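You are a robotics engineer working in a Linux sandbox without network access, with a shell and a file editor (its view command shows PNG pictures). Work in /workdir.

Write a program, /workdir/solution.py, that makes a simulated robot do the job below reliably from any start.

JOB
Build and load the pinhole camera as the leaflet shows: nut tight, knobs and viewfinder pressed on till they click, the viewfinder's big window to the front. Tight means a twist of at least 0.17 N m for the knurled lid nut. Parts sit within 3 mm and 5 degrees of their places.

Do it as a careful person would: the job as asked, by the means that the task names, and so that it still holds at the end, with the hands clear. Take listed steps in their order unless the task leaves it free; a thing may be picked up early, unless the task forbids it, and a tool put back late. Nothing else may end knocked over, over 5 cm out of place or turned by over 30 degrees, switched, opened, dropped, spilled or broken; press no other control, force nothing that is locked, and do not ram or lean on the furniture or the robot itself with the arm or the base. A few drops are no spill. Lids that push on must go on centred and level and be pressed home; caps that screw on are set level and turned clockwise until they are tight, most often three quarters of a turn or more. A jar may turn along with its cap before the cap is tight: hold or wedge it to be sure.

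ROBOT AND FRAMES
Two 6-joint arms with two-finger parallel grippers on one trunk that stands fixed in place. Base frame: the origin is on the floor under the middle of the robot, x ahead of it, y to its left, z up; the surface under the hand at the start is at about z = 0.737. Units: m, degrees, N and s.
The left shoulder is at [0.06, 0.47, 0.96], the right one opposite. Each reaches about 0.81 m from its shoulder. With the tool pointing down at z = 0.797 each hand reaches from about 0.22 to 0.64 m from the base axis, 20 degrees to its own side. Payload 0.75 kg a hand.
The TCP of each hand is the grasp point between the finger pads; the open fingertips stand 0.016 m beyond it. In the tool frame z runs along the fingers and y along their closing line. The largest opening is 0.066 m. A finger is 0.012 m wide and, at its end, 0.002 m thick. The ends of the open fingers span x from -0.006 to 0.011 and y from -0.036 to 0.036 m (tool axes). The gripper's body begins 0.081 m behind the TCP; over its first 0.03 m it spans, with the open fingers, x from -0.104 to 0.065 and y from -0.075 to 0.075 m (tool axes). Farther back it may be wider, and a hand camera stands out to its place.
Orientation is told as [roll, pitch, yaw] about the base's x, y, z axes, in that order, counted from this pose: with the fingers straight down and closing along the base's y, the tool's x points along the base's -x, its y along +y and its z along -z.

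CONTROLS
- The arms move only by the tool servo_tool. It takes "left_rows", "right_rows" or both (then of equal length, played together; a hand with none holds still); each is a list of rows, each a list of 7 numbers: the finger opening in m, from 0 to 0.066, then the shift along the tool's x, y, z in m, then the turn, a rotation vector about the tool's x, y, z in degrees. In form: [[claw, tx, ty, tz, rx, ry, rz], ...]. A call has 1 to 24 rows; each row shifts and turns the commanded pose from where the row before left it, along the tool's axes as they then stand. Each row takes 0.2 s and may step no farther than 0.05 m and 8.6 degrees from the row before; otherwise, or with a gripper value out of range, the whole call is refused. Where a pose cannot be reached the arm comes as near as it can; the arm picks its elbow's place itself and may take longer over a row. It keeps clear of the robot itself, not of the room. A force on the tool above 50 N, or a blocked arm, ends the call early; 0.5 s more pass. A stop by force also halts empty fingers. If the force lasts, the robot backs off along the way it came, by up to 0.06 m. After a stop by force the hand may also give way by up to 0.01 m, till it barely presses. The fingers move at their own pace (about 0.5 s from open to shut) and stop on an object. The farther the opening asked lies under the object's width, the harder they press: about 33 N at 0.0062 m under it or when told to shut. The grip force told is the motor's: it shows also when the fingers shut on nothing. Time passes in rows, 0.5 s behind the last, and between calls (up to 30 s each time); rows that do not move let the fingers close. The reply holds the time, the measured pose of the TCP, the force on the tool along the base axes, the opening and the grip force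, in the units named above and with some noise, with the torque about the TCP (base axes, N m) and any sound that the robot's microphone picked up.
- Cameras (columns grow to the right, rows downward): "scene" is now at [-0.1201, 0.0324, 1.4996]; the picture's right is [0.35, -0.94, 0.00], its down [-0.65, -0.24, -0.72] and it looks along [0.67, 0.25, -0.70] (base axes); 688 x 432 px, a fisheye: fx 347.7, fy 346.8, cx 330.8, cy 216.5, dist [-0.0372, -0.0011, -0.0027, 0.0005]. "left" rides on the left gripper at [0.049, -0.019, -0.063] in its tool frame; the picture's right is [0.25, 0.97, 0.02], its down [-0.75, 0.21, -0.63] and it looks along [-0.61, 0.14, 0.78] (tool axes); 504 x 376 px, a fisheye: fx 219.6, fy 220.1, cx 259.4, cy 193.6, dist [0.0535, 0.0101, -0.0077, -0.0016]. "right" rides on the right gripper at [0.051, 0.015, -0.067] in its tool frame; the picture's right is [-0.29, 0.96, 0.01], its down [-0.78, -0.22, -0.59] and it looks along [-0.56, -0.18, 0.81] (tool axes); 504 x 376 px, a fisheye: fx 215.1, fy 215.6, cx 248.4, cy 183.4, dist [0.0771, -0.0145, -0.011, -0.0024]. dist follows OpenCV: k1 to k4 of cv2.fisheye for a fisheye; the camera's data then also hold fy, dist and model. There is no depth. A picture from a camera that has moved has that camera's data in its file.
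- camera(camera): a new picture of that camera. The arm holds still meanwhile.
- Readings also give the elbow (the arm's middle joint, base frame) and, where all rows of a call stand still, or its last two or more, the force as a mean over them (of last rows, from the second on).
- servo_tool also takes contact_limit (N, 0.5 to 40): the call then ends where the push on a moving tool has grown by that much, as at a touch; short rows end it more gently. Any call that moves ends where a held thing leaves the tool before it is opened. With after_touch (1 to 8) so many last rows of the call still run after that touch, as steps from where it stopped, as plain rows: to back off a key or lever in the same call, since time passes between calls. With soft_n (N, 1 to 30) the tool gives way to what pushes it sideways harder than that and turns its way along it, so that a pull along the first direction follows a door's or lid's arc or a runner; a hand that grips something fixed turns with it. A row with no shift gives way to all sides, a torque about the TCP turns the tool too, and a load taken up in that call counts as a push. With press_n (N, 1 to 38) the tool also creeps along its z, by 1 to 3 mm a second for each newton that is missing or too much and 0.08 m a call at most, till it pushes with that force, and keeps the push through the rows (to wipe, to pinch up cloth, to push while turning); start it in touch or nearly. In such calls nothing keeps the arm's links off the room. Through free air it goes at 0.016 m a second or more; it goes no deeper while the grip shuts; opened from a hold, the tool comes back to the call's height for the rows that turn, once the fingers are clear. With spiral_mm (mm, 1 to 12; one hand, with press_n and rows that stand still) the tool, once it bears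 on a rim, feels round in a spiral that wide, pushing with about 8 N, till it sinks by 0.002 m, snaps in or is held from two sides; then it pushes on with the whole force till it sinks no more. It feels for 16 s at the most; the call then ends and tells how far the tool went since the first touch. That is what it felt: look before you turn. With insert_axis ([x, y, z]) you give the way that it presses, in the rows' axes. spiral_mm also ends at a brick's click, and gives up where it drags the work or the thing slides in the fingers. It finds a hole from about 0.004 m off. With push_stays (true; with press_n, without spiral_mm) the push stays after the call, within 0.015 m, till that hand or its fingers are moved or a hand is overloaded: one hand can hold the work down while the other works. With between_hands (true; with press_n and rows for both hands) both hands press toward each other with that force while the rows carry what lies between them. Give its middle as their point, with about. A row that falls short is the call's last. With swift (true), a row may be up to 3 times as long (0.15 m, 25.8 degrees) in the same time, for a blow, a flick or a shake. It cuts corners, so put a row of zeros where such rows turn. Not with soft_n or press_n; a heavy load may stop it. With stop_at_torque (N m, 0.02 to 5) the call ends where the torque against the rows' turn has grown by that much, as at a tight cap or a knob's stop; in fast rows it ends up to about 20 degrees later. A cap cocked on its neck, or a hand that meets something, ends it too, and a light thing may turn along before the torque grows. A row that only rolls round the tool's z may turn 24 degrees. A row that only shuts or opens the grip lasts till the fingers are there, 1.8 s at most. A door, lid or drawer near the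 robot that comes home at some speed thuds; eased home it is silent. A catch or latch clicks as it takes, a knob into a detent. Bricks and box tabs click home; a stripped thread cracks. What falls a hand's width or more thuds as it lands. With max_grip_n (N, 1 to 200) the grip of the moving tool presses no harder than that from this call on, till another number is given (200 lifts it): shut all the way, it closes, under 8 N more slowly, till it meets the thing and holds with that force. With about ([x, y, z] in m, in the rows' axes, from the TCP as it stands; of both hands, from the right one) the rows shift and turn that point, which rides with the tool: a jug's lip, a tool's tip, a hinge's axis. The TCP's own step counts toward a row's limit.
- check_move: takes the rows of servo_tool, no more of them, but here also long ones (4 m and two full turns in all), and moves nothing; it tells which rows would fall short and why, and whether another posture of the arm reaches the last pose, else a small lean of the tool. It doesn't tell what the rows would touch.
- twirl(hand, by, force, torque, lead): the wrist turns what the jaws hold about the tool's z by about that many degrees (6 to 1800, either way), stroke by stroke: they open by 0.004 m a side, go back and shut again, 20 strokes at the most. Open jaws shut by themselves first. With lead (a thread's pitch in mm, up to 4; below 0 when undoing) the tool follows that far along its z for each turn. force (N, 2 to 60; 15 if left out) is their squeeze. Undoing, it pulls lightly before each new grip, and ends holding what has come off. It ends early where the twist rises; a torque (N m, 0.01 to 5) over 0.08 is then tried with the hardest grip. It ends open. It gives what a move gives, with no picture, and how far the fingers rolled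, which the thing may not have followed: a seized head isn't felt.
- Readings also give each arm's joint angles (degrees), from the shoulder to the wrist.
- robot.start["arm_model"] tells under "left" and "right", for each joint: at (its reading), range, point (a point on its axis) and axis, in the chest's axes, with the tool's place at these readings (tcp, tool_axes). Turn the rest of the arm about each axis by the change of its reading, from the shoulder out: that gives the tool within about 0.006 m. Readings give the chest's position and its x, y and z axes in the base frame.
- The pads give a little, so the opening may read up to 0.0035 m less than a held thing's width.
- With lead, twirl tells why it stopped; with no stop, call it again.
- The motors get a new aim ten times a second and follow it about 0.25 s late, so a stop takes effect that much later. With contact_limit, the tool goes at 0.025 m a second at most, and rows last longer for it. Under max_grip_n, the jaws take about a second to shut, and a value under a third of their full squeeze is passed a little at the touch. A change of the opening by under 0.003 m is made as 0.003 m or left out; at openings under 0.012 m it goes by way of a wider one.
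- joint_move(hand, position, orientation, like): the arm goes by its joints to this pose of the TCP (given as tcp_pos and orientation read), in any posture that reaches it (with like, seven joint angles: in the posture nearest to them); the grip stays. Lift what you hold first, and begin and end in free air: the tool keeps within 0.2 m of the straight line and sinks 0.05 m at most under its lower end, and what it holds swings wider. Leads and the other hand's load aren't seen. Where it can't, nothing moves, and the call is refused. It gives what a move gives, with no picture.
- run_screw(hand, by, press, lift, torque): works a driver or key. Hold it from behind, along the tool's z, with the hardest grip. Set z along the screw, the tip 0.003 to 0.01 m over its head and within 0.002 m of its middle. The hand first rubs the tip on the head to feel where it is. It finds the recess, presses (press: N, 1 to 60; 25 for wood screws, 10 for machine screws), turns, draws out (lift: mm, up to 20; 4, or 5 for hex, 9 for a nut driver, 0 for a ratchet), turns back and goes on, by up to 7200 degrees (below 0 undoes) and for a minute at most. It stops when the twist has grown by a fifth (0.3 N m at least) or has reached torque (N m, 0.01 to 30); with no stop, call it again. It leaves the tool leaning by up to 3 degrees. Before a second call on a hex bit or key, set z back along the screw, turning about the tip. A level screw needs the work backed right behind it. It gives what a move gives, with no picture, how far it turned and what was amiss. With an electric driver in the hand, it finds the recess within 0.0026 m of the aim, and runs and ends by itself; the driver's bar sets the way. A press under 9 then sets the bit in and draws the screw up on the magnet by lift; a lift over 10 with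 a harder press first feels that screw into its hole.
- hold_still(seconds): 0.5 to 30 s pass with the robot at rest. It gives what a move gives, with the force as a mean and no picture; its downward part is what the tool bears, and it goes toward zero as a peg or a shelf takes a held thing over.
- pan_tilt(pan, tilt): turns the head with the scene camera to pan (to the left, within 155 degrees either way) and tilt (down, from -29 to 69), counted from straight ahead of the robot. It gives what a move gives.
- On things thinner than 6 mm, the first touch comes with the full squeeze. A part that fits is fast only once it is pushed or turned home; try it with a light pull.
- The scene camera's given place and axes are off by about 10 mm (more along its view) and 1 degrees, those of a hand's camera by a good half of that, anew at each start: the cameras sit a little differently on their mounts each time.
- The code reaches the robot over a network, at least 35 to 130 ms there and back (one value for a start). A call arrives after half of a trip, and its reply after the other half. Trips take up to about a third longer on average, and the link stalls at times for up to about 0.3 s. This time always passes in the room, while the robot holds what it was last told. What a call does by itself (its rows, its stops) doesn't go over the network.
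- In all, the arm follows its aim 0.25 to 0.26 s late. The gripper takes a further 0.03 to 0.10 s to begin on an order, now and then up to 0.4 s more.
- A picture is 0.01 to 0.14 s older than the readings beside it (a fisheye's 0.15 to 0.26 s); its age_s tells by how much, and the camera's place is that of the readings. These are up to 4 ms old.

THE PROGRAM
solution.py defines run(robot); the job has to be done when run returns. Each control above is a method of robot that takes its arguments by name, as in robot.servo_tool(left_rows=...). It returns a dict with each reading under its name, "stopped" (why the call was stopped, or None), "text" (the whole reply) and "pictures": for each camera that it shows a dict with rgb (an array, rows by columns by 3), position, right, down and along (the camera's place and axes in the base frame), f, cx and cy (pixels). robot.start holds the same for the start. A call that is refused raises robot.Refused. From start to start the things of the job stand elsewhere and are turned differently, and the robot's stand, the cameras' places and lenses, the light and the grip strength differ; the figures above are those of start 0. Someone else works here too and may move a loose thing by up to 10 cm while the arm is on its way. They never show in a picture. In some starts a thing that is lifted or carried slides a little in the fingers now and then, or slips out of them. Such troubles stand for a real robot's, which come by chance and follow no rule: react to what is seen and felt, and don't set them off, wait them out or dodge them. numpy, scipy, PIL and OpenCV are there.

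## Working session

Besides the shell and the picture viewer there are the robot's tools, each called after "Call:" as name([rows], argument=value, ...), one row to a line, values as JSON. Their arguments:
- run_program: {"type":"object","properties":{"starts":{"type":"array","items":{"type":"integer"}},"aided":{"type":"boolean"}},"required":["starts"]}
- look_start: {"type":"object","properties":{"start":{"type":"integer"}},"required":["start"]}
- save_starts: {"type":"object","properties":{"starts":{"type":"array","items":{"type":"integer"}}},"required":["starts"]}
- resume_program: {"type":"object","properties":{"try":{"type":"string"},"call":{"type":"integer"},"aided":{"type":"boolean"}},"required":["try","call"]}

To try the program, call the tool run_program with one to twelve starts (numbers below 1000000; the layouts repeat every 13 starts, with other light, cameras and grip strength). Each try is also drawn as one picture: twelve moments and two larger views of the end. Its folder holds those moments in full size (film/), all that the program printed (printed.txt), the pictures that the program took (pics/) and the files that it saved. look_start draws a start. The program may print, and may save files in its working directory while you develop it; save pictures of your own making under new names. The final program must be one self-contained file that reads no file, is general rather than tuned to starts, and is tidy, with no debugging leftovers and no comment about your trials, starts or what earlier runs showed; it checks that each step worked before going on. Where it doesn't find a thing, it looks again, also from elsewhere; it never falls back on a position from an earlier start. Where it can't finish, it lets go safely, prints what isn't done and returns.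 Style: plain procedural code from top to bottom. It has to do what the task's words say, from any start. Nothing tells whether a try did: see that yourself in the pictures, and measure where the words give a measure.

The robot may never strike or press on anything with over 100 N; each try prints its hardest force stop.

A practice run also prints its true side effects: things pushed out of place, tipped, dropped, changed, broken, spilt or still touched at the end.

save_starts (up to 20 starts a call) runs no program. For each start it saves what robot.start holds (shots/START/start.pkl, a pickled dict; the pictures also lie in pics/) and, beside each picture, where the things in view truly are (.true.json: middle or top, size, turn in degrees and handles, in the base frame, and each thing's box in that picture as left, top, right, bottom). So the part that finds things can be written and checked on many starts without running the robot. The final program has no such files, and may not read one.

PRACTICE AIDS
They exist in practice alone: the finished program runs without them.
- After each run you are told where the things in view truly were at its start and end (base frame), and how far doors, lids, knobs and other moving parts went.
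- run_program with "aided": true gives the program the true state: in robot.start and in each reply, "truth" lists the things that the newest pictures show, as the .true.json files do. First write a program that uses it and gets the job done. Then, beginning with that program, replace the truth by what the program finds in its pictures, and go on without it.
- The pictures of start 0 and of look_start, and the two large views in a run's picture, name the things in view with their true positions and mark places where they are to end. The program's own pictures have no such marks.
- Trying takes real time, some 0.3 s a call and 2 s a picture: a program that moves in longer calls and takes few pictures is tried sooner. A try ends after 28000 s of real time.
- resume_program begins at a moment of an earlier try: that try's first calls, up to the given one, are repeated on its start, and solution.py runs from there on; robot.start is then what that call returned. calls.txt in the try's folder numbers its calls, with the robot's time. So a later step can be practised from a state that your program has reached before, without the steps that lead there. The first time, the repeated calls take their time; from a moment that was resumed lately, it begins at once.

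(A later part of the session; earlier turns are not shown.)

Call:
run_program(starts=[108,109,110,111,112,113,114,115])

```text
start 108: the program ran to its end; ended at 2233 s after 1099 calls; force stops 0; side effects: none; picture: runs/039_start108/film.png
truly, at the start (base frame, m): pinhole camera body middle [0.552, 0.106, 0.792], turned -47.0 degrees; film roll middle [0.471, -0.213, 0.776], turned -53.0 degrees; empty spool middle [0.405, -0.029, 0.776], turned -118.0 degrees; frame mask middle [0.605, 0.432, 0.782], turned 113.0 degrees; pinhole plate middle [0.563, 0.414, 0.782], turned -67.0 degrees; shutter slide middle [0.523, 0.398, 0.784], turned 113.0 degrees; camera lid middle [0.329, 0.08, 0.751], turned -117.0 degrees; knurled lid nut middle [0.579, -0.029, 0.75], turned -20.0 degrees; winding knob middle [0.497, -0.147, 0.758], turned -141.0 degrees; winding knob middle [0.444, -0.16, 0.763], turned -132.0 degrees; viewfinder middle [0.459, 0.237, 0.755], turned 22.0 degrees; knob holder middle [0.442, -0.137, 0.753], turned -85.0 degrees; slide holder middle [0.562, 0.414, 0.752], turned -67.0 degrees
truly, at the end (base frame, m): pinhole camera body middle [0.317, 0.01, 0.792], turned -73.0 degrees; shutter slide middle [0.288, 0.001, 0.801], turned -73.0 degrees; camera lid middle [0.321, 0.011, 0.828], turned -73.0 degrees; knurled lid nut middle [0.319, 0.011, 0.835], turned 92.0 degrees; winding knob middle [0.31, 0.07, 0.829], turned -160.0 degrees; winding knob middle [0.345, -0.044, 0.829], turned -103.0 degrees; viewfinder middle [0.312, 0.04, 0.84], turned -73.0 degrees
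Searching for the parts.
The left hand has lost the lid.
Searching for the lid.
The nut holds against a twist of 0.37 N m.
The camera is built and loaded.

start 109: the program ran to its end; ended at 2016 s after 990 calls; force stops 0; side effects: none; picture: runs/039_start109/film.png
truly, at the start (base frame, m): pinhole camera body middle [0.56, 0.027, 0.785], turned -1.0 degrees; film roll middle [0.657, 0.125, 0.771], turned 71.0 degrees; empty spool middle [0.416, 0.112, 0.771], turned -15.0 degrees; frame mask middle [0.572, 0.314, 0.776], turned -120.0 degrees; pinhole plate middle [0.536, 0.335, 0.776], turned -120.0 degrees; shutter slide middle [0.5, 0.356, 0.778], turned 60.0 degrees; camera lid middle [0.6, -0.241, 0.748], turned -105.0 degrees; knurled lid nut middle [0.548, -0.058, 0.747], turned 126.0 degrees; winding knob middle [0.468, -0.189, 0.758], turned 21.0 degrees; winding knob middle [0.485, -0.228, 0.758], turned -78.0 degrees; viewfinder middle [0.542, 0.122, 0.751], turned 15.0 degrees; knob holder middle [0.476, -0.209, 0.75], turned -67.0 degrees; slide holder middle [0.535, 0.336, 0.749], turned -120.0 degrees
truly, at the end (base frame, m): pinhole camera body middle [0.327, -0.005, 0.785], turned -80.0 degrees; shutter slide middle [0.299, -0.01, 0.793], turned -80.0 degrees; camera lid middle [0.33, -0.005, 0.817], turned -80.0 degrees; knurled lid nut middle [0.328, -0.005, 0.824], turned 158.0 degrees; winding knob middle [0.345, -0.057, 0.818], turned 38.0 degrees; winding knob middle [0.326, 0.05, 0.818], turned -136.0 degrees; viewfinder middle [0.325, 0.023, 0.828], turned -80.0 degrees
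Searching for the parts.
The left hand has lost the mask.
Searching for the mask.
Searching for the spool.
The nut holds against a twist of 0.34 N m.
The camera is built and loaded.

start 110: the program ran to its end; ended at 4465 s after 1679 calls; force stops 0; side effects: none; picture: runs/039_start110/film.png
truly, at the start (base frame, m): pinhole camera body middle [0.499, 0.166, 0.788], turned 109.0 degrees; film roll middle [0.732, 0.355, 0.773], turned -72.0 degrees; empty spool middle [0.722, -0.263, 0.773], turned -102.0 degrees; frame mask middle [0.5, 0.384, 0.778], turned 120.0 degrees; pinhole plate middle [0.461, 0.361, 0.778], turned -60.0 degrees; shutter slide middle [0.417, 0.336, 0.78], turned -60.0 degrees; camera lid middle [0.632, 0.118, 0.748], turned 114.0 degrees; knurled lid nut middle [0.463, -0.053, 0.747], turned 46.0 degrees; winding knob middle [0.538, -0.191, 0.759], turned 62.0 degrees; winding knob middle [0.561, -0.232, 0.759], turned 1.0 degrees; viewfinder middle [0.624, 0.285, 0.752], turned 36.0 degrees; slide holder middle [0.46, 0.361, 0.749], turned -60.0 degrees; knob holder middle [0.549, -0.212, 0.75], turned -61.0 degrees
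truly, at the end (base frame, m): pinhole camera body middle [0.33, -0.001, 0.788], turned -73.0 degrees; film roll middle [0.732, 0.355, 0.773], turned -72.0 degrees; empty spool middle [0.722, -0.263, 0.773], turned -102.0 degrees; frame mask middle [0.34, -0.001, 0.828], turned 87.0 degrees; pinhole plate middle [0.459, 0.354, 0.778], turned -52.0 degrees; shutter slide middle [0.422, 0.325, 0.78], turned -52.0 degrees; camera lid middle [0.632, 0.118, 0.748], turned 114.0 degrees; knurled lid nut middle [0.463, -0.053, 0.747], turned 46.0 degrees; winding knob middle [0.538, -0.191, 0.759], turned 62.0 degrees; winding knob middle [0.561, -0.232, 0.759], turned 1.0 degrees; viewfinder middle [0.624, 0.285, 0.752], turned 36.0 degrees; slide holder middle [0.461, 0.355, 0.749], turned -52.0 degrees
Searching for the parts.
The left hand has lost the mask.
Searching for the mask.
Searching for the mask.
Searching for the mask.
Searching for the mask.
Searching for the mask.
Searching for the mask.
Searching for the mask.
Searching for the mask.
Searching for the mask.
Searching for the mask.
Searching for the mask.
Searching for the mask.
Searching for the mask.
Searching for the mask.
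Searching for the mask.
Searching for the mask.
Searching for the mask.
Searching for the mask.
Searching for the mask.
Searching for the mask.
Searching for the mask.
Searching for the mask.
Not done: fit the mask, fit the plate, fit the shutter, fit the film, fit the spool, fit the lid, fit the nut, tighten the nut, fit the knob, fit the second knob, fit the finder.

start 111: the program ran to its end; ended at 2032 s after 1004 calls; force stops 0; side effects: none; picture: runs/039_start111/film.png
truly, at the start (base frame, m): pinhole camera body middle [0.572, 0.004, 0.791], turned -166.0 degrees; film roll middle [0.487, -0.278, 0.775], turned 73.0 degrees; empty spool middle [0.665, 0.129, 0.775], turned -80.0 degrees; frame mask middle [0.546, 0.324, 0.781], turned 91.0 degrees; pinhole plate middle [0.497, 0.323, 0.781], turned -89.0 degrees; shutter slide middle [0.449, 0.322, 0.783], turned -89.0 degrees; camera lid middle [0.384, -0.082, 0.75], turned -163.0 degrees; knurled lid nut middle [0.56, -0.111, 0.749], turned -178.0 degrees; viewfinder middle [0.483, 0.234, 0.754], turned 164.0 degrees; slide holder middle [0.499, 0.323, 0.751], turned -89.0 degrees
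truly, at the end (base frame, m): pinhole camera body middle [0.316, 0.011, 0.791], turned -77.0 degrees; shutter slide middle [0.285, 0.004, 0.8], turned -77.0 degrees; camera lid middle [0.32, 0.013, 0.827], turned -77.0 degrees; knurled lid nut middle [0.317, 0.011, 0.834], turned 175.0 degrees; winding knob middle [0.34, -0.044, 0.828], turned 103.0 degrees; winding knob middle [0.313, 0.072, 0.828], turned -74.0 degrees; viewfinder middle [0.313, 0.043, 0.839], turned -77.0 degrees
Searching for the parts.
Searching for the lid.
The nut holds against a twist of 0.37 N m.
The camera is built and loaded.

start 112: the program ran to its end; ended at 2179 s after 1067 calls; force stops 0; side effects: none; picture: runs/039_start112/film.png
truly, at the start (base frame, m): pinhole camera body middle [0.595, 0.1, 0.776], turned -89.0 degrees; film roll middle [0.563, 0.273, 0.762], turned 139.0 degrees; empty spool middle [0.529, 0.353, 0.762], turned -170.0 degrees; frame mask middle [0.474, 0.384, 0.767], turned 82.0 degrees; pinhole plate middle [0.429, 0.39, 0.767], turned -98.0 degrees; shutter slide middle [0.385, 0.396, 0.769], turned -98.0 degrees; camera lid middle [0.556, -0.261, 0.738], turned -21.0 degrees; knurled lid nut middle [0.455, 0.027, 0.737], turned -101.0 degrees; winding knob middle [0.597, -0.115, 0.745], turned 0.0 degrees; winding knob middle [0.401, -0.204, 0.749], turned -11.0 degrees; viewfinder middle [0.657, 0.236, 0.741], turned 150.0 degrees; knob holder middle [0.41, -0.184, 0.74], turned -114.0 degrees; slide holder middle [0.431, 0.39, 0.739], turned -98.0 degrees
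truly, at the end (base frame, m): pinhole camera body middle [0.317, 0.013, 0.776], turned -75.0 degrees; shutter slide middle [0.289, 0.005, 0.785], turned -75.0 degrees; camera lid middle [0.321, 0.014, 0.81], turned -75.0 degrees; knurled lid nut middle [0.319, 0.013, 0.816], turned 17.0 degrees; winding knob middle [0.312, 0.069, 0.811], turned -46.0 degrees; winding knob middle [0.341, -0.039, 0.811], turned 13.0 degrees; viewfinder middle [0.313, 0.042, 0.821], turned -75.0 degrees; slide holder middle [0.431, 0.39, 0.739], turned -98.0 degrees
Searching for the parts.
The nut holds against a twist of 0.38 N m.
The camera is built and loaded.

start 113: the program ran to its end; ended at 1929 s after 955 calls; force stops 0; side effects: none; picture: runs/039_start113/film.png
truly, at the start (base frame, m): pinhole camera body middle [0.577, 0.067, 0.792], turned -20.0 degrees; film roll middle [0.645, 0.188, 0.777], turned -105.0 degrees; empty spool middle [0.568, -0.254, 0.777], turned -175.0 degrees; frame mask middle [0.614, 0.342, 0.782], turned 91.0 degrees; pinhole plate middle [0.572, 0.341, 0.782], turned -89.0 degrees; shutter slide middle [0.526, 0.341, 0.784], turned -89.0 degrees; camera lid middle [0.679, -0.237, 0.754], turned 113.0 degrees; knurled lid nut middle [0.528, -0.158, 0.753], turned -16.0 degrees; winding knob middle [0.448, -0.196, 0.765], turned 169.0 degrees; winding knob middle [0.436, -0.237, 0.765], turned 30.0 degrees; viewfinder middle [0.454, 0.042, 0.758], turned 73.0 degrees; knob holder middle [0.442, -0.217, 0.756], turned -107.0 degrees
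truly, at the end (base frame, m): pinhole camera body middle [0.316, -0.004, 0.792], turned -76.0 degrees; shutter slide middle [0.289, -0.011, 0.8], turned -76.0 degrees; camera lid middle [0.32, -0.003, 0.824], turned -76.0 degrees; knurled lid nut middle [0.318, -0.004, 0.831], turned -19.0 degrees; winding knob middle [0.339, -0.055, 0.825], turned -175.0 degrees; winding knob middle [0.313, 0.051, 0.825], turned 30.0 degrees; viewfinder middle [0.313, 0.024, 0.835], turned -76.0 degrees
Searching for the parts.
The nut holds against a twist of 0.30 N m.
The camera is built and loaded.

start 114: the program ran to its end; ended at 1983 s after 1030 calls; force stops 0; side effects: none; picture: runs/039_start114/film.png
truly, at the start (base frame, m): pinhole camera body middle [0.541, 0.093, 0.796], turned 27.0 degrees; film roll middle [0.434, -0.296, 0.781], turned -48.0 degrees; empty spool middle [0.408, 0.137, 0.781], turned 92.0 degrees; frame mask middle [0.514, 0.291, 0.786], turned 64.0 degrees; pinhole plate middle [0.473, 0.312, 0.786], turned -116.0 degrees; shutter slide middle [0.432, 0.332, 0.788], turned -116.0 degrees; camera lid middle [0.656, -0.265, 0.757], turned 52.0 degrees; knurled lid nut middle [0.461, -0.06, 0.756], turned 67.0 degrees; winding knob middle [0.474, -0.158, 0.768], turned 180.0 degrees; winding knob middle [0.454, -0.198, 0.768], turned -121.0 degrees; knob holder middle [0.464, -0.178, 0.759], turned -117.0 degrees; slide holder middle [0.474, 0.311, 0.758], turned -116.0 degrees
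truly, at the end (base frame, m): pinhole camera body middle [0.319, 0.003, 0.796], turned -74.0 degrees; shutter slide middle [0.291, -0.005, 0.804], turned -74.0 degrees; camera lid middle [0.323, 0.005, 0.83], turned -74.0 degrees; knurled lid nut middle [0.32, 0.004, 0.837], turned 133.0 degrees; winding knob middle [0.345, -0.048, 0.831], turned -150.0 degrees; winding knob middle [0.312, 0.061, 0.831], turned -127.0 degrees; viewfinder middle [0.314, 0.033, 0.841], turned -74.0 degrees; slide holder middle [0.472, 0.312, 0.758], turned -117.0 degrees
Searching for the parts.
Searching for the lid.
The nut holds against a twist of 0.29 N m.
The camera is built and loaded.

start 115: the program ran to its end; ended at 2474 s after 1227 calls; force stops 0; side effects: none; picture: runs/039_start115/film.png
truly, at the start (base frame, m): pinhole camera body middle [0.435, -0.299, 0.786], turned 92.0 degrees; film roll middle [0.381, 0.046, 0.771], turned -98.0 degrees; empty spool middle [0.517, -0.105, 0.771], turned -12.0 degrees; frame mask middle [0.559, 0.207, 0.776], turned 90.0 degrees; pinhole plate middle [0.513, 0.207, 0.776], turned -90.0 degrees; shutter slide middle [0.468, 0.207, 0.778], turned -92.0 degrees; camera lid middle [0.755, -0.321, 0.747], turned 21.0 degrees; knurled lid nut middle [0.664, -0.168, 0.746], turned -51.0 degrees; winding knob middle [0.53, -0.289, 0.754], turned -49.0 degrees; winding knob middle [0.509, -0.385, 0.758], turned 170.0 degrees; viewfinder middle [0.614, 0.104, 0.751], turned -10.0 degrees; slide holder middle [0.515, 0.207, 0.748], turned -90.0 degrees; knob holder middle [0.514, -0.364, 0.749], turned -102.0 degrees
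truly, at the end (base frame, m): pinhole camera body middle [0.328, 0.008, 0.786], turned -73.0 degrees; shutter slide middle [0.301, -0.001, 0.795], turned -73.0 degrees; camera lid middle [0.332, 0.009, 0.82], turned -73.0 degrees; knurled lid nut middle [0.33, 0.008, 0.827], turned -69.0 degrees; winding knob middle [0.321, 0.064, 0.821], turned 122.0 degrees; winding knob middle [0.354, -0.043, 0.821], turned -144.0 degrees; viewfinder middle [0.323, 0.036, 0.831], turned -75.0 degrees
Searching for the parts.
The nut holds against a twist of 0.37 N m.
The camera is built and loaded.
```

View /workdir/runs/039_start110/film.png

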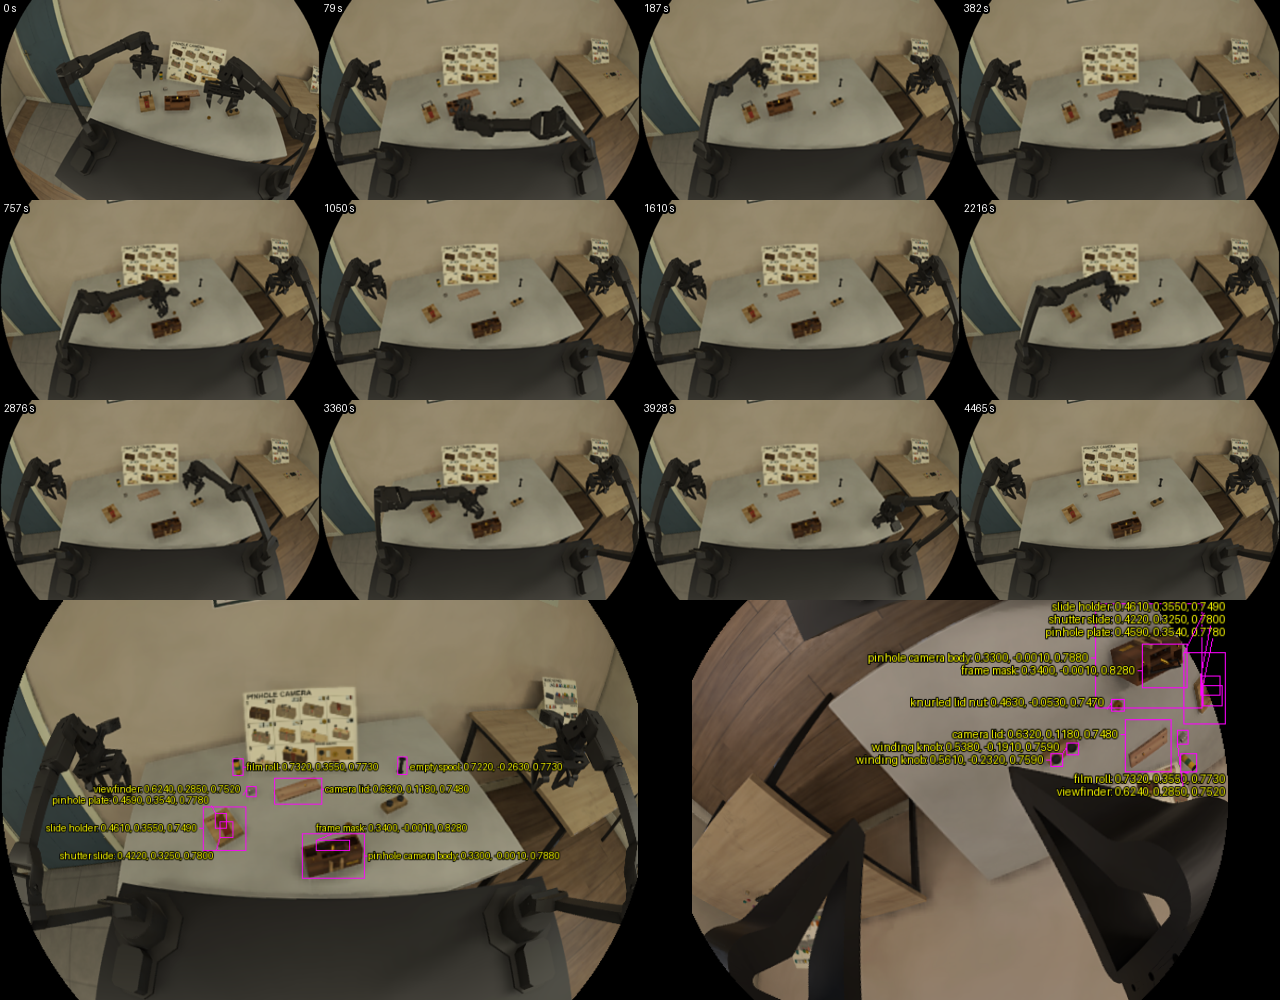

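```bash
cd /workdir && python3 dev/inside.py 039; ls runs/039_start110; ls runs/039_start110/pics | wc -l; wc -l src/*
```

```text
calls.txt
film
film.png
pics
printed.txt
solution.py
1284
    79 src/a_geom.py
    97 src/b_shapes.py
   163 src/c_vision.py
   246 src/d_arm.py
   188 src/e_look.py
   245 src/f_space.py
   232 src/g_find.py
   292 src/gg_survey.py
   164 src/h_grasp.py
   321 src/i_handle.py
    68 src/ii_over.py
   231 src/j_seat.py
   213 src/k_fasten.py
   188 src/m_main.py
  2727 total
```

```bash
cd /workdir && cat src/m_main.py src/j_seat.py
```

```text
# ---------------------------------------------------------------- the job

def choose_work_spot(job):
    """Where to build the camera: between the arms, and off the holders, which have to stay where they are."""
    holders = np.vstack([np.zeros((1, 4))] + [part_skin(job, name, job["places"][name]) for name in NESTS if name in job["places"]])
    for x, y in sorted(np.mgrid[0:0.13:0.02, -0.1:0.11:0.02].reshape(2, -1).T, key=length):
        job["work_spot"] = shift(0.33 + x, y, job["table"]) @ turn(Z * -75 * DEG)
        if not at_work_spot(job, holders):
            break


def body_is_at(job, pose):
    off = gap(job["places"]["body"], pose)
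    return length(off[:2]) < 0.02 and length(off[3:]) < 8 * DEG


def body_goals(job):
    """Where to take the body, best first: to the work spot, near it, or if it has fallen over, with its stud toward an arm."""
    body, spot = job["places"]["body"], job["work_spot"]
    goals = [shift(ahead * X) @ spun(spot, yaw * DEG) for ahead in (0, 0.06, 0.12) for yaw in (0, 45, -45, 180, 135, -135, 90, -90)]
    for hand in () if is_upright(job, "body") else HANDS:
        lying = spun(body, heading(SHOULDER[hand] - spot[:3, 3]) - heading(body[:, 2]))
        goals.append(shift((spot[:3, 3] - apply(lying, job["shapes"]["body"]["middle"])) * (1, 1, 0)) @ lying)
    return [goal for goal in goals if not body_is_at(job, goal) and not crowded(job, "body", goal)]


def bring_body(job):
    """Clear the work spot and stand the body on it, turning it in stages if need be. Gives whether it is there."""
    empty = [hand for hand in HANDS if not job[hand]["holds"]]
    for attempt in range(16):
        for hand in empty:
            free_hand(job, hand)
        if "body" in missing(job) or attempt and len(missing(job)) > job["not_found"]:
            survey(job)
        if "body" not in job["places"]:
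            continue
        choose_work_spot(job)
        in_the_way = [name for name, pose in job["places"].items() if name in SEATS and at_work_spot(job, part_skin(job, name, pose))]
        plans = [(name, plan) for name in in_the_way for plan in [plan_grasp(job, name)] if plan]
        note("bring body", in_the_way, gap(job["places"]["body"], job["work_spot"]) / UNITS)
        if plans:
            move_part(job, *plans[0], plans[0][1]["hand"])
        elif body_is_at(job, job["work_spot"]):
            return True
        else:
            move_body(job, body_goals(job))
    return False


def has_body(job):
    """Whether the body is where it is believed to be, or can be found and brought back."""
    return "body" in job["places"] or bring_body(job)


def get_ready(job):
    """Calibrate on the body, find all parts and bring the body between the arms."""
    for hand in HANDS:
        park(job, hand)
    if not any(spot_body(job, pan) and study_body(job, FIRST_LOOKS) for pan in (0, 12, -12)):
        return False
    survey(job)
    return any(bring_body(job) and study_body(job, CLOSE_LOOKS) for _ in range(3)) and bring_body(job)


def is_upright(job, name):
    up = job["places"][name][2, 2]
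    return (abs(up) if name == "nut" else up) > 0.9


def suits(job, hand, name):
    """Whether a part's seat lies about as near to one arm as to the other, or nearer."""
    seat = apply(job["places"]["body"], np.array(SEATS[name][0]) * job["scale"] * MM)
    return length(seat - SHOULDER[hand]) < length(seat - SHOULDER[OTHER[hand]]) + 0.03


def make_room(job, name):
    """Take the nearest loose thing away from a part that lies too cramped to be reached. The body only steps aside for a while."""
    skin = part_skin(job, name, job["places"][name])[:, :3]
    gaps = {other: distance_to(job["shapes"][other], pose, skin).min() + 0.03 * (other == "body")
            for other, pose in job["places"].items() if other in ("body", *SEATS) and other != name and not holder_of(job, other)}
    for other in sorted(gaps, key=gaps.get):
        plan = gaps[other] < 0.1 and plan_grasp(job, other)
        note("make room", name, other, gaps[other] / MM, bool(plan))
        if plan and other == "body":
            steps = sorted(np.mgrid[0:0.13:0.04, -0.32:0.33:0.04].reshape(2, -1).T, key=length)
            goals = [shift(x, y, 0) @ spun(job["work_spot"], yaw * DEG) for x, y in steps for yaw in (0, 40, -40)]
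            goals = [goal for goal in goals if distance_to(job["shapes"]["body"], goal, skin).min() > 0.08 and not crowded(job, "body", goal)]
            move_body(job, [goal for goal in goals if in_work_area(part_skin(job, "body", goal)).all()][:12])
            return bring_body(job)
        if plan:
            return move_part(job, other, plan, plan["hand"])
    return False


def bring_nearer(job, name):
    """Stand a part where it is easier to take or to see, or rake it that way."""
    plan = not holder_of(job, name) and plan_grasp(job, name)
    if plan:
        fitter = plan["hand"] if is_upright(job, name) else OTHER[plan["hand"]]
        return move_part(job, name, plan, plan["hand"] if suits(job, fitter, name) else OTHER[plan["hand"]])
    inside = holder_of(job, name) or distance_to(job["shapes"]["body"], job["places"]["body"], job["places"][name][None, :3, 3])[0] < 0
    if not inside and not rake(job, name):
        make_room(job, name)
    return forget(job, name)


def fetch(job, name):
    """Take the next step toward holding a part in a grip that suits its seat."""
    if name in job["either_way"]:
        check_way_round(job, name)
        return name in job["either_way"] and name in job["places"] and bring_nearer(job, name)
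    plan = plan_grasp(job, name, lambda hand, grasp: seating_cost(job, hand, name, grasp))
    if not plan and (holder_of(job, name) or not is_upright(job, name)):
        takes = {hand: top_grasps(job, OTHER[hand], name) for hand in HANDS}
        plan = plan_grasp(job, name, lambda hand, grasp: 0 if plan_meeting(job, hand, name, grasp, takes[hand])[0] < np.inf else np.inf)
    note("fetch", name, plan and (plan["hand"], round(float(plan["cost"]), 2), round(lean_of(job["places"][name] @ plan["pose"]) / DEG)))
    return pick(job, name, plan) if plan else bring_nearer(job, name)


def assign_knobs(job):
    """The knobs are alike: give one that must be passed across, to turn it over, the seat on the taking hand's side."""
    if all(name in job["places"] for name in KNOBS):
        lying = [name for name in KNOBS if not is_upright(job, name)]
        if len(lying) == 1 and suits(job, nearest_first(job["places"][lying[0]][:3, 3])[0], lying[0]):
            job["places"].update(zip(KNOBS, [job["places"][name] for name in KNOBS[::-1]]))


def seat_part(job, hand):
    """Bring the held part home, or to the other hand if this grip doesn't suit. Gives whether it is home."""
    name = job[hand]["holds"]
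    _, seat, drop = best_seating(job, hand, name, grasp_of(job, hand), 5 * DEG)
    note("seat", name, hand, seat is not None, drop)
    if seat is None:
        if not hand_over(job, hand):
            free_hand(job, hand)
        return False
    if not enter(job, hand, seat):
        return False
    park(job, OTHER[hand])
    if name in DROPPED_IN:
        return drop_in(job, hand, seat, drop)
    return press_on(job, hand, seat) if name in PRESSED_ON else lay_on(job, hand, seat)


def fit_part(job, name):
    """Find a part, take it and fit it, going back a step where one fails. Gives whether it is fitted."""
    assign_knobs(job)
    for _ in range(24):
        if not has_body(job):
            break
        for hand in HANDS:
            if job[hand]["holds"] and not still_holds(job, hand):
                free_hand(job, hand)
        holding = [hand for hand in HANDS if job[hand]["holds"] == name]
        if not holding and name not in job["places"]:
            survey(job)
        elif not holding:
            fetch(job, name)
        elif seat_part(job, holding[0]):
            job["fitted"].append(name)
            set_scale(job, job["scale"])
            update_place(job, [snap(job, holding[0])], "body")
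            note("FITTED", name, rel_truth(job, name))
            return True
    return False


def run(robot):
    job = new_job(robot)
    to_do = [f"fit the {name}" for name in SEATS]
    to_do.insert(to_do.index("fit the nut") + 1, "tighten the nut")
    try:
        for name in SEATS if get_ready(job) else ():
            if not fit_part(job, name):
                break
            to_do.remove(f"fit the {name}")
            if name == "nut":
                if not any(has_body(job) and tighten_nut(job, attempt) for attempt in range(4)):
                    break
                to_do.remove("tighten the nut")
    except robot.Refused as refusal:
        print("The robot refused a move:", refusal)
    for hand in HANDS:
        free_hand(job, hand)
        lay_down(job, hand)
    for hand in HANDS * 2:
        park(job, hand)
    print("Not done: " + ", ".join(to_do) + "." if to_do else "The camera is built and loaded.")
# ---------------------------------------------------------------- guiding a held part into its seat

def likeliest(fits, pose, steps, weight):
    """The best of some fits, counting against each how many steps it lies from the expected pose."""
    return max(fits, key=lambda fit: fit["share"] - weight * length(np.linalg.solve(steps, gap(pose, fit["pose"]))) ** 2)


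def body_in(job, view):
    """The body's pose as one view shows it, or None."""
    body = job["places"]["body"]
    steps = freedom(body, (3, 3, 2), (0.5, 0.5, 2), TOP * MM * Z)
    close_by = fit_edges([view], job["shapes"]["body"], body, steps, surroundings(job, "body"), (4, 3, 2))
    found = likeliest([refit(job, [view], "body", body, steps), close_by], body, steps, 0.006)
    return found["pose"] if found["share"] > SEEN and found["count"] * found["share"] > 70 else None


def against_body(job, hand, views):
    """Place the body by some views, and shift each view so that it agrees with that place. Needs two views that show it.

    If none of two or more does, the body is taken as missing."""
    before = job["places"]["body"]
    seen = [(view, body) for view in views if view for body in [body_in(job, view)] if body is not None]
    if not seen and sum(view is not None for view in views) > 1:
        forget(job, "body")
    if len(seen) < 2:
        return []
    weights = [10 if view["camera"] == hand else 1 for view, _ in seen]
    job["places"]["body"] = moved(before, np.average([gap(before, body) for _, body in seen], 0, weights))
    return [{**view, "pose": job["places"]["body"] @ inv(body) @ view["pose"]} for view, body in seen]


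def sight(job, hand, point):
    """Measure how the held part lies against the body, in two pictures that the other hand takes from different sides."""
    arm, other = job[hand], OTHER[hand]
    outward = heading(point - SHOULDER[other])
    now = heading(point - apply(tool_pose(job, other), job[other]["mount"][:3, 3]))
    bearings = sorted((outward + SIDE[other] * side * DEG for side in (-10, 70)), key=lambda bearing: abs(wrap(bearing - now)))
    views = [snap(job, hand)] if arm["width"] > 0.012 else []
    views += [look_at(job, other, point, 0.15, 30 * DEG, bearing, (), 0.016) for bearing in bearings]
    views = against_body(job, hand, views)
    if not views:
        note("  sight: too few views")
        return False
    tool = tool_pose(job, hand)
    pose = tool @ arm["held"]
    spin = 0.15 if arm["holds"] == "finder" else 1      # the pads square this small part better than a picture shows it
    steps = freedom(pose, (2, 2, 2), (2.5, 3, spin), apply(inv(arm["held"]), PAD), tool[:3, :3])
    fits = [refit(job, views, arm["holds"], pose, share * steps, 0.65, tries) for share, tries in ((0.3, 1), (1, 16))]
    found = likeliest(fits, pose, steps, 0.004)
    note("  sight", len(views), found["share"], gap(arm["held"], inv(tool) @ found["pose"]) / UNITS)
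    if found["share"] > SEEN:
        arm["held"] = inv(tool) @ found["pose"]
    return found["share"] > SEEN


def tool_for(job, hand, seat, height):
    """The tool pose that holds the part at a height over its seat."""
    return job["places"]["body"] @ shift(height * Z) @ seat @ inv(job[hand]["held"])


def rub(job, hand, goal, point, spread, depth, tries=10):
    """Bear lightly on what is under a point of the tool and rub about till it has sunk by a depth. Gives whether it has."""
    sink(job, hand, landing(job, hand, goal, point)[0] + depth + 2.3 * MM)
    for attempt in range(tries + 1):
        height, miss, slopes = landing(job, hand, goal, point)
        note("   rub", height / MM, (miss / UNITS)[[0, 1, 5]], job[hand]["torques"][1])
        if height < -depth or attempt == tries:
            return height < -depth
        step = wrist_step(slopes, miss + job["dice"].uniform(-1.7, 1.7, 6) * spread * (1 + attempt / 10) * (1, 1, 0, 0, 0, 20))
        step += np.sign(step) * job["dice"].uniform(0.1 * DEG, 0.35 * DEG, 6)
        step[1] = -(height + depth + 2.3 * MM + 0.2 * MM * attempt) / slopes[2, 1]
        drive(job, hand, [job[hand]["q"] + step], joints=step != 0, free=False)


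def feel_in(job, hand, goal, height, spread):
    """Land the held part from a height on the mouth of its seat, a few times till it drops in. Gives whether it did.

    A reel swivels in the fingers when its foot is dragged, so it is rubbed less."""
    point, rubs = job[hand]["held"][:3, 3], 2 if job[hand]["holds"] in REELS else 8
    for number in range(3):
        aim = moved(goal, job["dice"].normal(size=6) * spread * min(0.4 + number, 2) * (1, 1, 0, 0, 0, 5))
        settle(job, hand, aim, point, 0.5 * MM, height, 0.5 * height, 18)
        note("   hover", landing(job, hand, goal, point)[0] / MM, landing(job, hand, goal, point)[1] / UNITS)
        if rub(job, hand, aim, point, spread, 2.2 * MM, rubs):
            return True
        sink(job, hand, landing(job, hand, goal, point)[0] - height)
    return False


def off_seat(job, hand, seat):
    """The step from its seat to where the held part is, in the body's axes."""
    return gap(seat, inv(job["places"]["body"]) @ tool_pose(job, hand) @ job[hand]["held"])


def clicked(job):
    """Whether the part in work has been heard to click home, and not to pop out since."""
    return max(job["sounds"].rfind("snap"), job["sounds"].rfind("click")) > job["sounds"].rfind("pop")


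def enter(job, hand, seat):
    """Carry the held part to its seat, or lift it out of that, and get its foot in. Gives whether it is seen or heard to be in."""
    arm, name = job[hand], job[hand]["holds"]
    entries = np.array(SEATS[name][1]) * job["scale"] * MM
    mouth = apply(job["places"]["body"], seat[:3, 3] + (entries[0] + 0.008) * Z)
    job["sounds"] = ""
    for attempt in range(4):
        off = off_seat(job, hand, seat)
        if length(off[:2]) < 0.015 and not rise(job, hand, entries[0] + 0.012 - off[2]) and name == "nut":
            return relax(job, hand)                     # its thread has caught already
        make_way(job, hand)
        if not travel(job, hand, angles_for(job, hand, tool_for(job, hand, seat, entries[0] + 0.014), 5 * DEG)) or not still_holds(job, hand):
            break
        settle(job, hand, tool_for(job, hand, seat, entries[0]), arm["held"][:3, 3], 3 * MM, 11 * MM, 4 * MM)
        if sight(job, hand, mouth):
            if best_seating(job, hand, name, grasp_of(job, hand), 5 * DEG)[1] is None:
                break
            settle(job, hand, tool_for(job, hand, seat, entries[0]), arm["held"][:3, 3], 2 * MM, 10 * MM, 4 * MM)
            if all(feel_in(job, hand, tool_for(job, hand, seat, entry), height * MM, (0.3 + 0.2 * attempt) * MM)
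                   for entry, height in zip(entries, (6, 4.2))):
                sink(job, hand, off_seat(job, hand, seat)[2] - entries[-1] + 7 * MM)
                if name in PRESSED_ON and clicked(job) or seen_in(job, hand, seat, mouth, entries[-1]):
                    return True
        if "body" not in job["places"] or attempt == 3:
            forget(job, "body")
            break
    return False


def seen_in(job, hand, seat, mouth, entry):
    """Whether a new look shows the held part in line with its seat and well below the height at which it enters."""
    sight(job, hand, mouth)
    if "body" not in job["places"] or not still_holds(job, hand):
        return False
    off = off_seat(job, hand, seat)
    note("  entered", off / UNITS, entry / MM)
    return length(off[:2]) < 4 * MM and length(off[3:5]) < 6 * DEG and off[2] < entry - min(3.5 * MM, 0.3 * entry)


def lower(job, hand, seat, height):
    """Slide the held part down to a height over its seat, rubbing where it sticks. Gives whether it got there."""
    start = off_seat(job, hand, seat)[2]
    for level in np.linspace(start, height, int(abs(start - height) / 0.011) + 2)[1:]:
        glide(job, hand, tool_for(job, hand, seat, level), 0.003, free=False)
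        note("  lower", level / MM, off_seat(job, hand, seat) / UNITS, job[hand]["torques"][1])
        if off_seat(job, hand, seat)[2] > level + 5 * MM:
            if not rub(job, hand, tool_for(job, hand, seat, level + 5 * MM), job[hand]["held"][:3, 3], 0.5 * MM, 0):
                return False
    return True


def touch_top(job, hand, name, tool):
    """Set the fingertips lightly on a part that was let go in its seat. Gives their pose if the part were just too high."""
    top = np.array(SEATS[name][0]) * job["scale"] * MM + (job["shapes"][name]["high"] + 3.5 * MM) * Z
    aside = 16 * MM * np.sign(apply(inv(job["places"]["body"]), SHOULDER[hand])[0]) * X * (name == "mask")
    lowest = PAD - 5 * MM * np.clip(6 * tool[2, 0], -1, 1) * X
    goal = shift(apply(job["places"]["body"], top + aside) - apply(tool, lowest)) @ tool
    glide(job, hand, shift(7 * MM * Z) @ goal, 0.004, free=False)
    settle(job, hand, goal, PAD, MM, 6 * MM, 4 * MM, 6)
    sink(job, hand, landing(job, hand, goal, PAD)[0] + 4 * MM)
    return goal


def press(job, hand, most):
    """Push straight down with the fingertips, harder and harder, till something clicks or a force is read. Then ease off."""
    arm = job[hand]
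    start = arm["aim_q"]
    lead = -arm_jacobian(hand, arm["q"] + arm["offsets"], PAD)[2] / STIFFNESS
    for force in range(3, most + 6, 3):
        went = send(job, hand, [start + lead * force] * 3, 0.006)
        note("   press", force, job["reading"].get(hand + "_mean force"), apply(inv(job["places"]["body"]) @ tool_pose(job, hand), PAD) / MM)
        if clicked(job) or not went or job["reading"][hand + "_mean force"][2] > most:
            break
    send(job, hand, [start + lead] * 3, 0.006)


def below_stud(job, hand):
    """How far the fingertips have to rise to be well clear of the body's stud."""
    return job["table"] + 0.09 * job["scale"] + 0.018 - apply(tool_pose(job, hand), PAD)[2]


def stays_over_body(job, hand):
    """Check the body's place from where a hand is. If it has gone, find it and return the hand over it. Gives whether it is there."""
    if update_place(job, [snap(job, hand)], "body"):
        return True
    over = inv(job["places"]["body"]) @ tool_pose(job, hand)
    forget(job, "body")
    back = bring_body(job) and make_way(job, hand) and travel(job, hand, angles_for(job, hand, job["places"]["body"] @ over, 5 * DEG))
    return back and update_place(job, [snap(job, hand)], "body")


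def tamp(job, hand, name, tool):
    """Push a part that was let go in its seat down with the fingertips. Gives by how much its top is felt to be too high."""
    set_claw(job, hand, 0 if name in SLIDES else 0.014)
    for leeway, force in ((0, 0), (MM, 0), (MM, 12)):
        goal = touch_top(job, hand, name, tool)
        if force:
            press(job, hand, force)
        if landing(job, hand, goal, PAD)[0] > leeway:
            rub(job, hand, goal, PAD, MM, -leeway, 6)
        proud = landing(job, hand, goal, PAD)[0] - leeway
        note("  tamp", proud / MM)
        rise(job, hand, max(0.02, below_stud(job, hand)))
        if proud <= 0:
            break
    set_claw(job, hand, OPEN)
    return proud


def drop_in(job, hand, seat, drop):
    """Lower a slide or a reel that has entered, let it go just over its seat and see that it is down."""
    arm, name = job[hand], job[hand]["holds"]
    if not lower(job, hand, seat, drop + 2 * MM):
        return False
    tool = tool_for(job, hand, seat, drop)
    if name in REELS:
        settle(job, hand, tool, apply(arm["held"], job["shapes"][name]["high"] * Z), 0.5 * MM, MM, 2 * MM)
    let_go(job, hand, max(0.02, below_stud(job, hand)))
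    if not stays_over_body(job, hand) or name in job["places"]:
        return False
    proud = tamp(job, hand, name, tool)
    if proud > 0:
        job["places"][name] = job["places"]["body"] @ shift((proud + 4.5 * MM) * Z) @ seat
    return proud <= 0


def lay_on(job, hand, seat):
    """Let the lid, once it has entered, down onto the rim, or the nut onto its thread, and leave it there."""
    height, tries = (6.5 * MM, 3) if job[hand]["holds"] == "nut" else (3.3 * MM, 10)
    if rub(job, hand, tool_for(job, hand, seat, height), job[hand]["held"][:3, 3], 0.5 * MM, 0, tries) or job[hand]["holds"] == "nut":
        let_go(job, hand)
    return not job[hand]["holds"]
```

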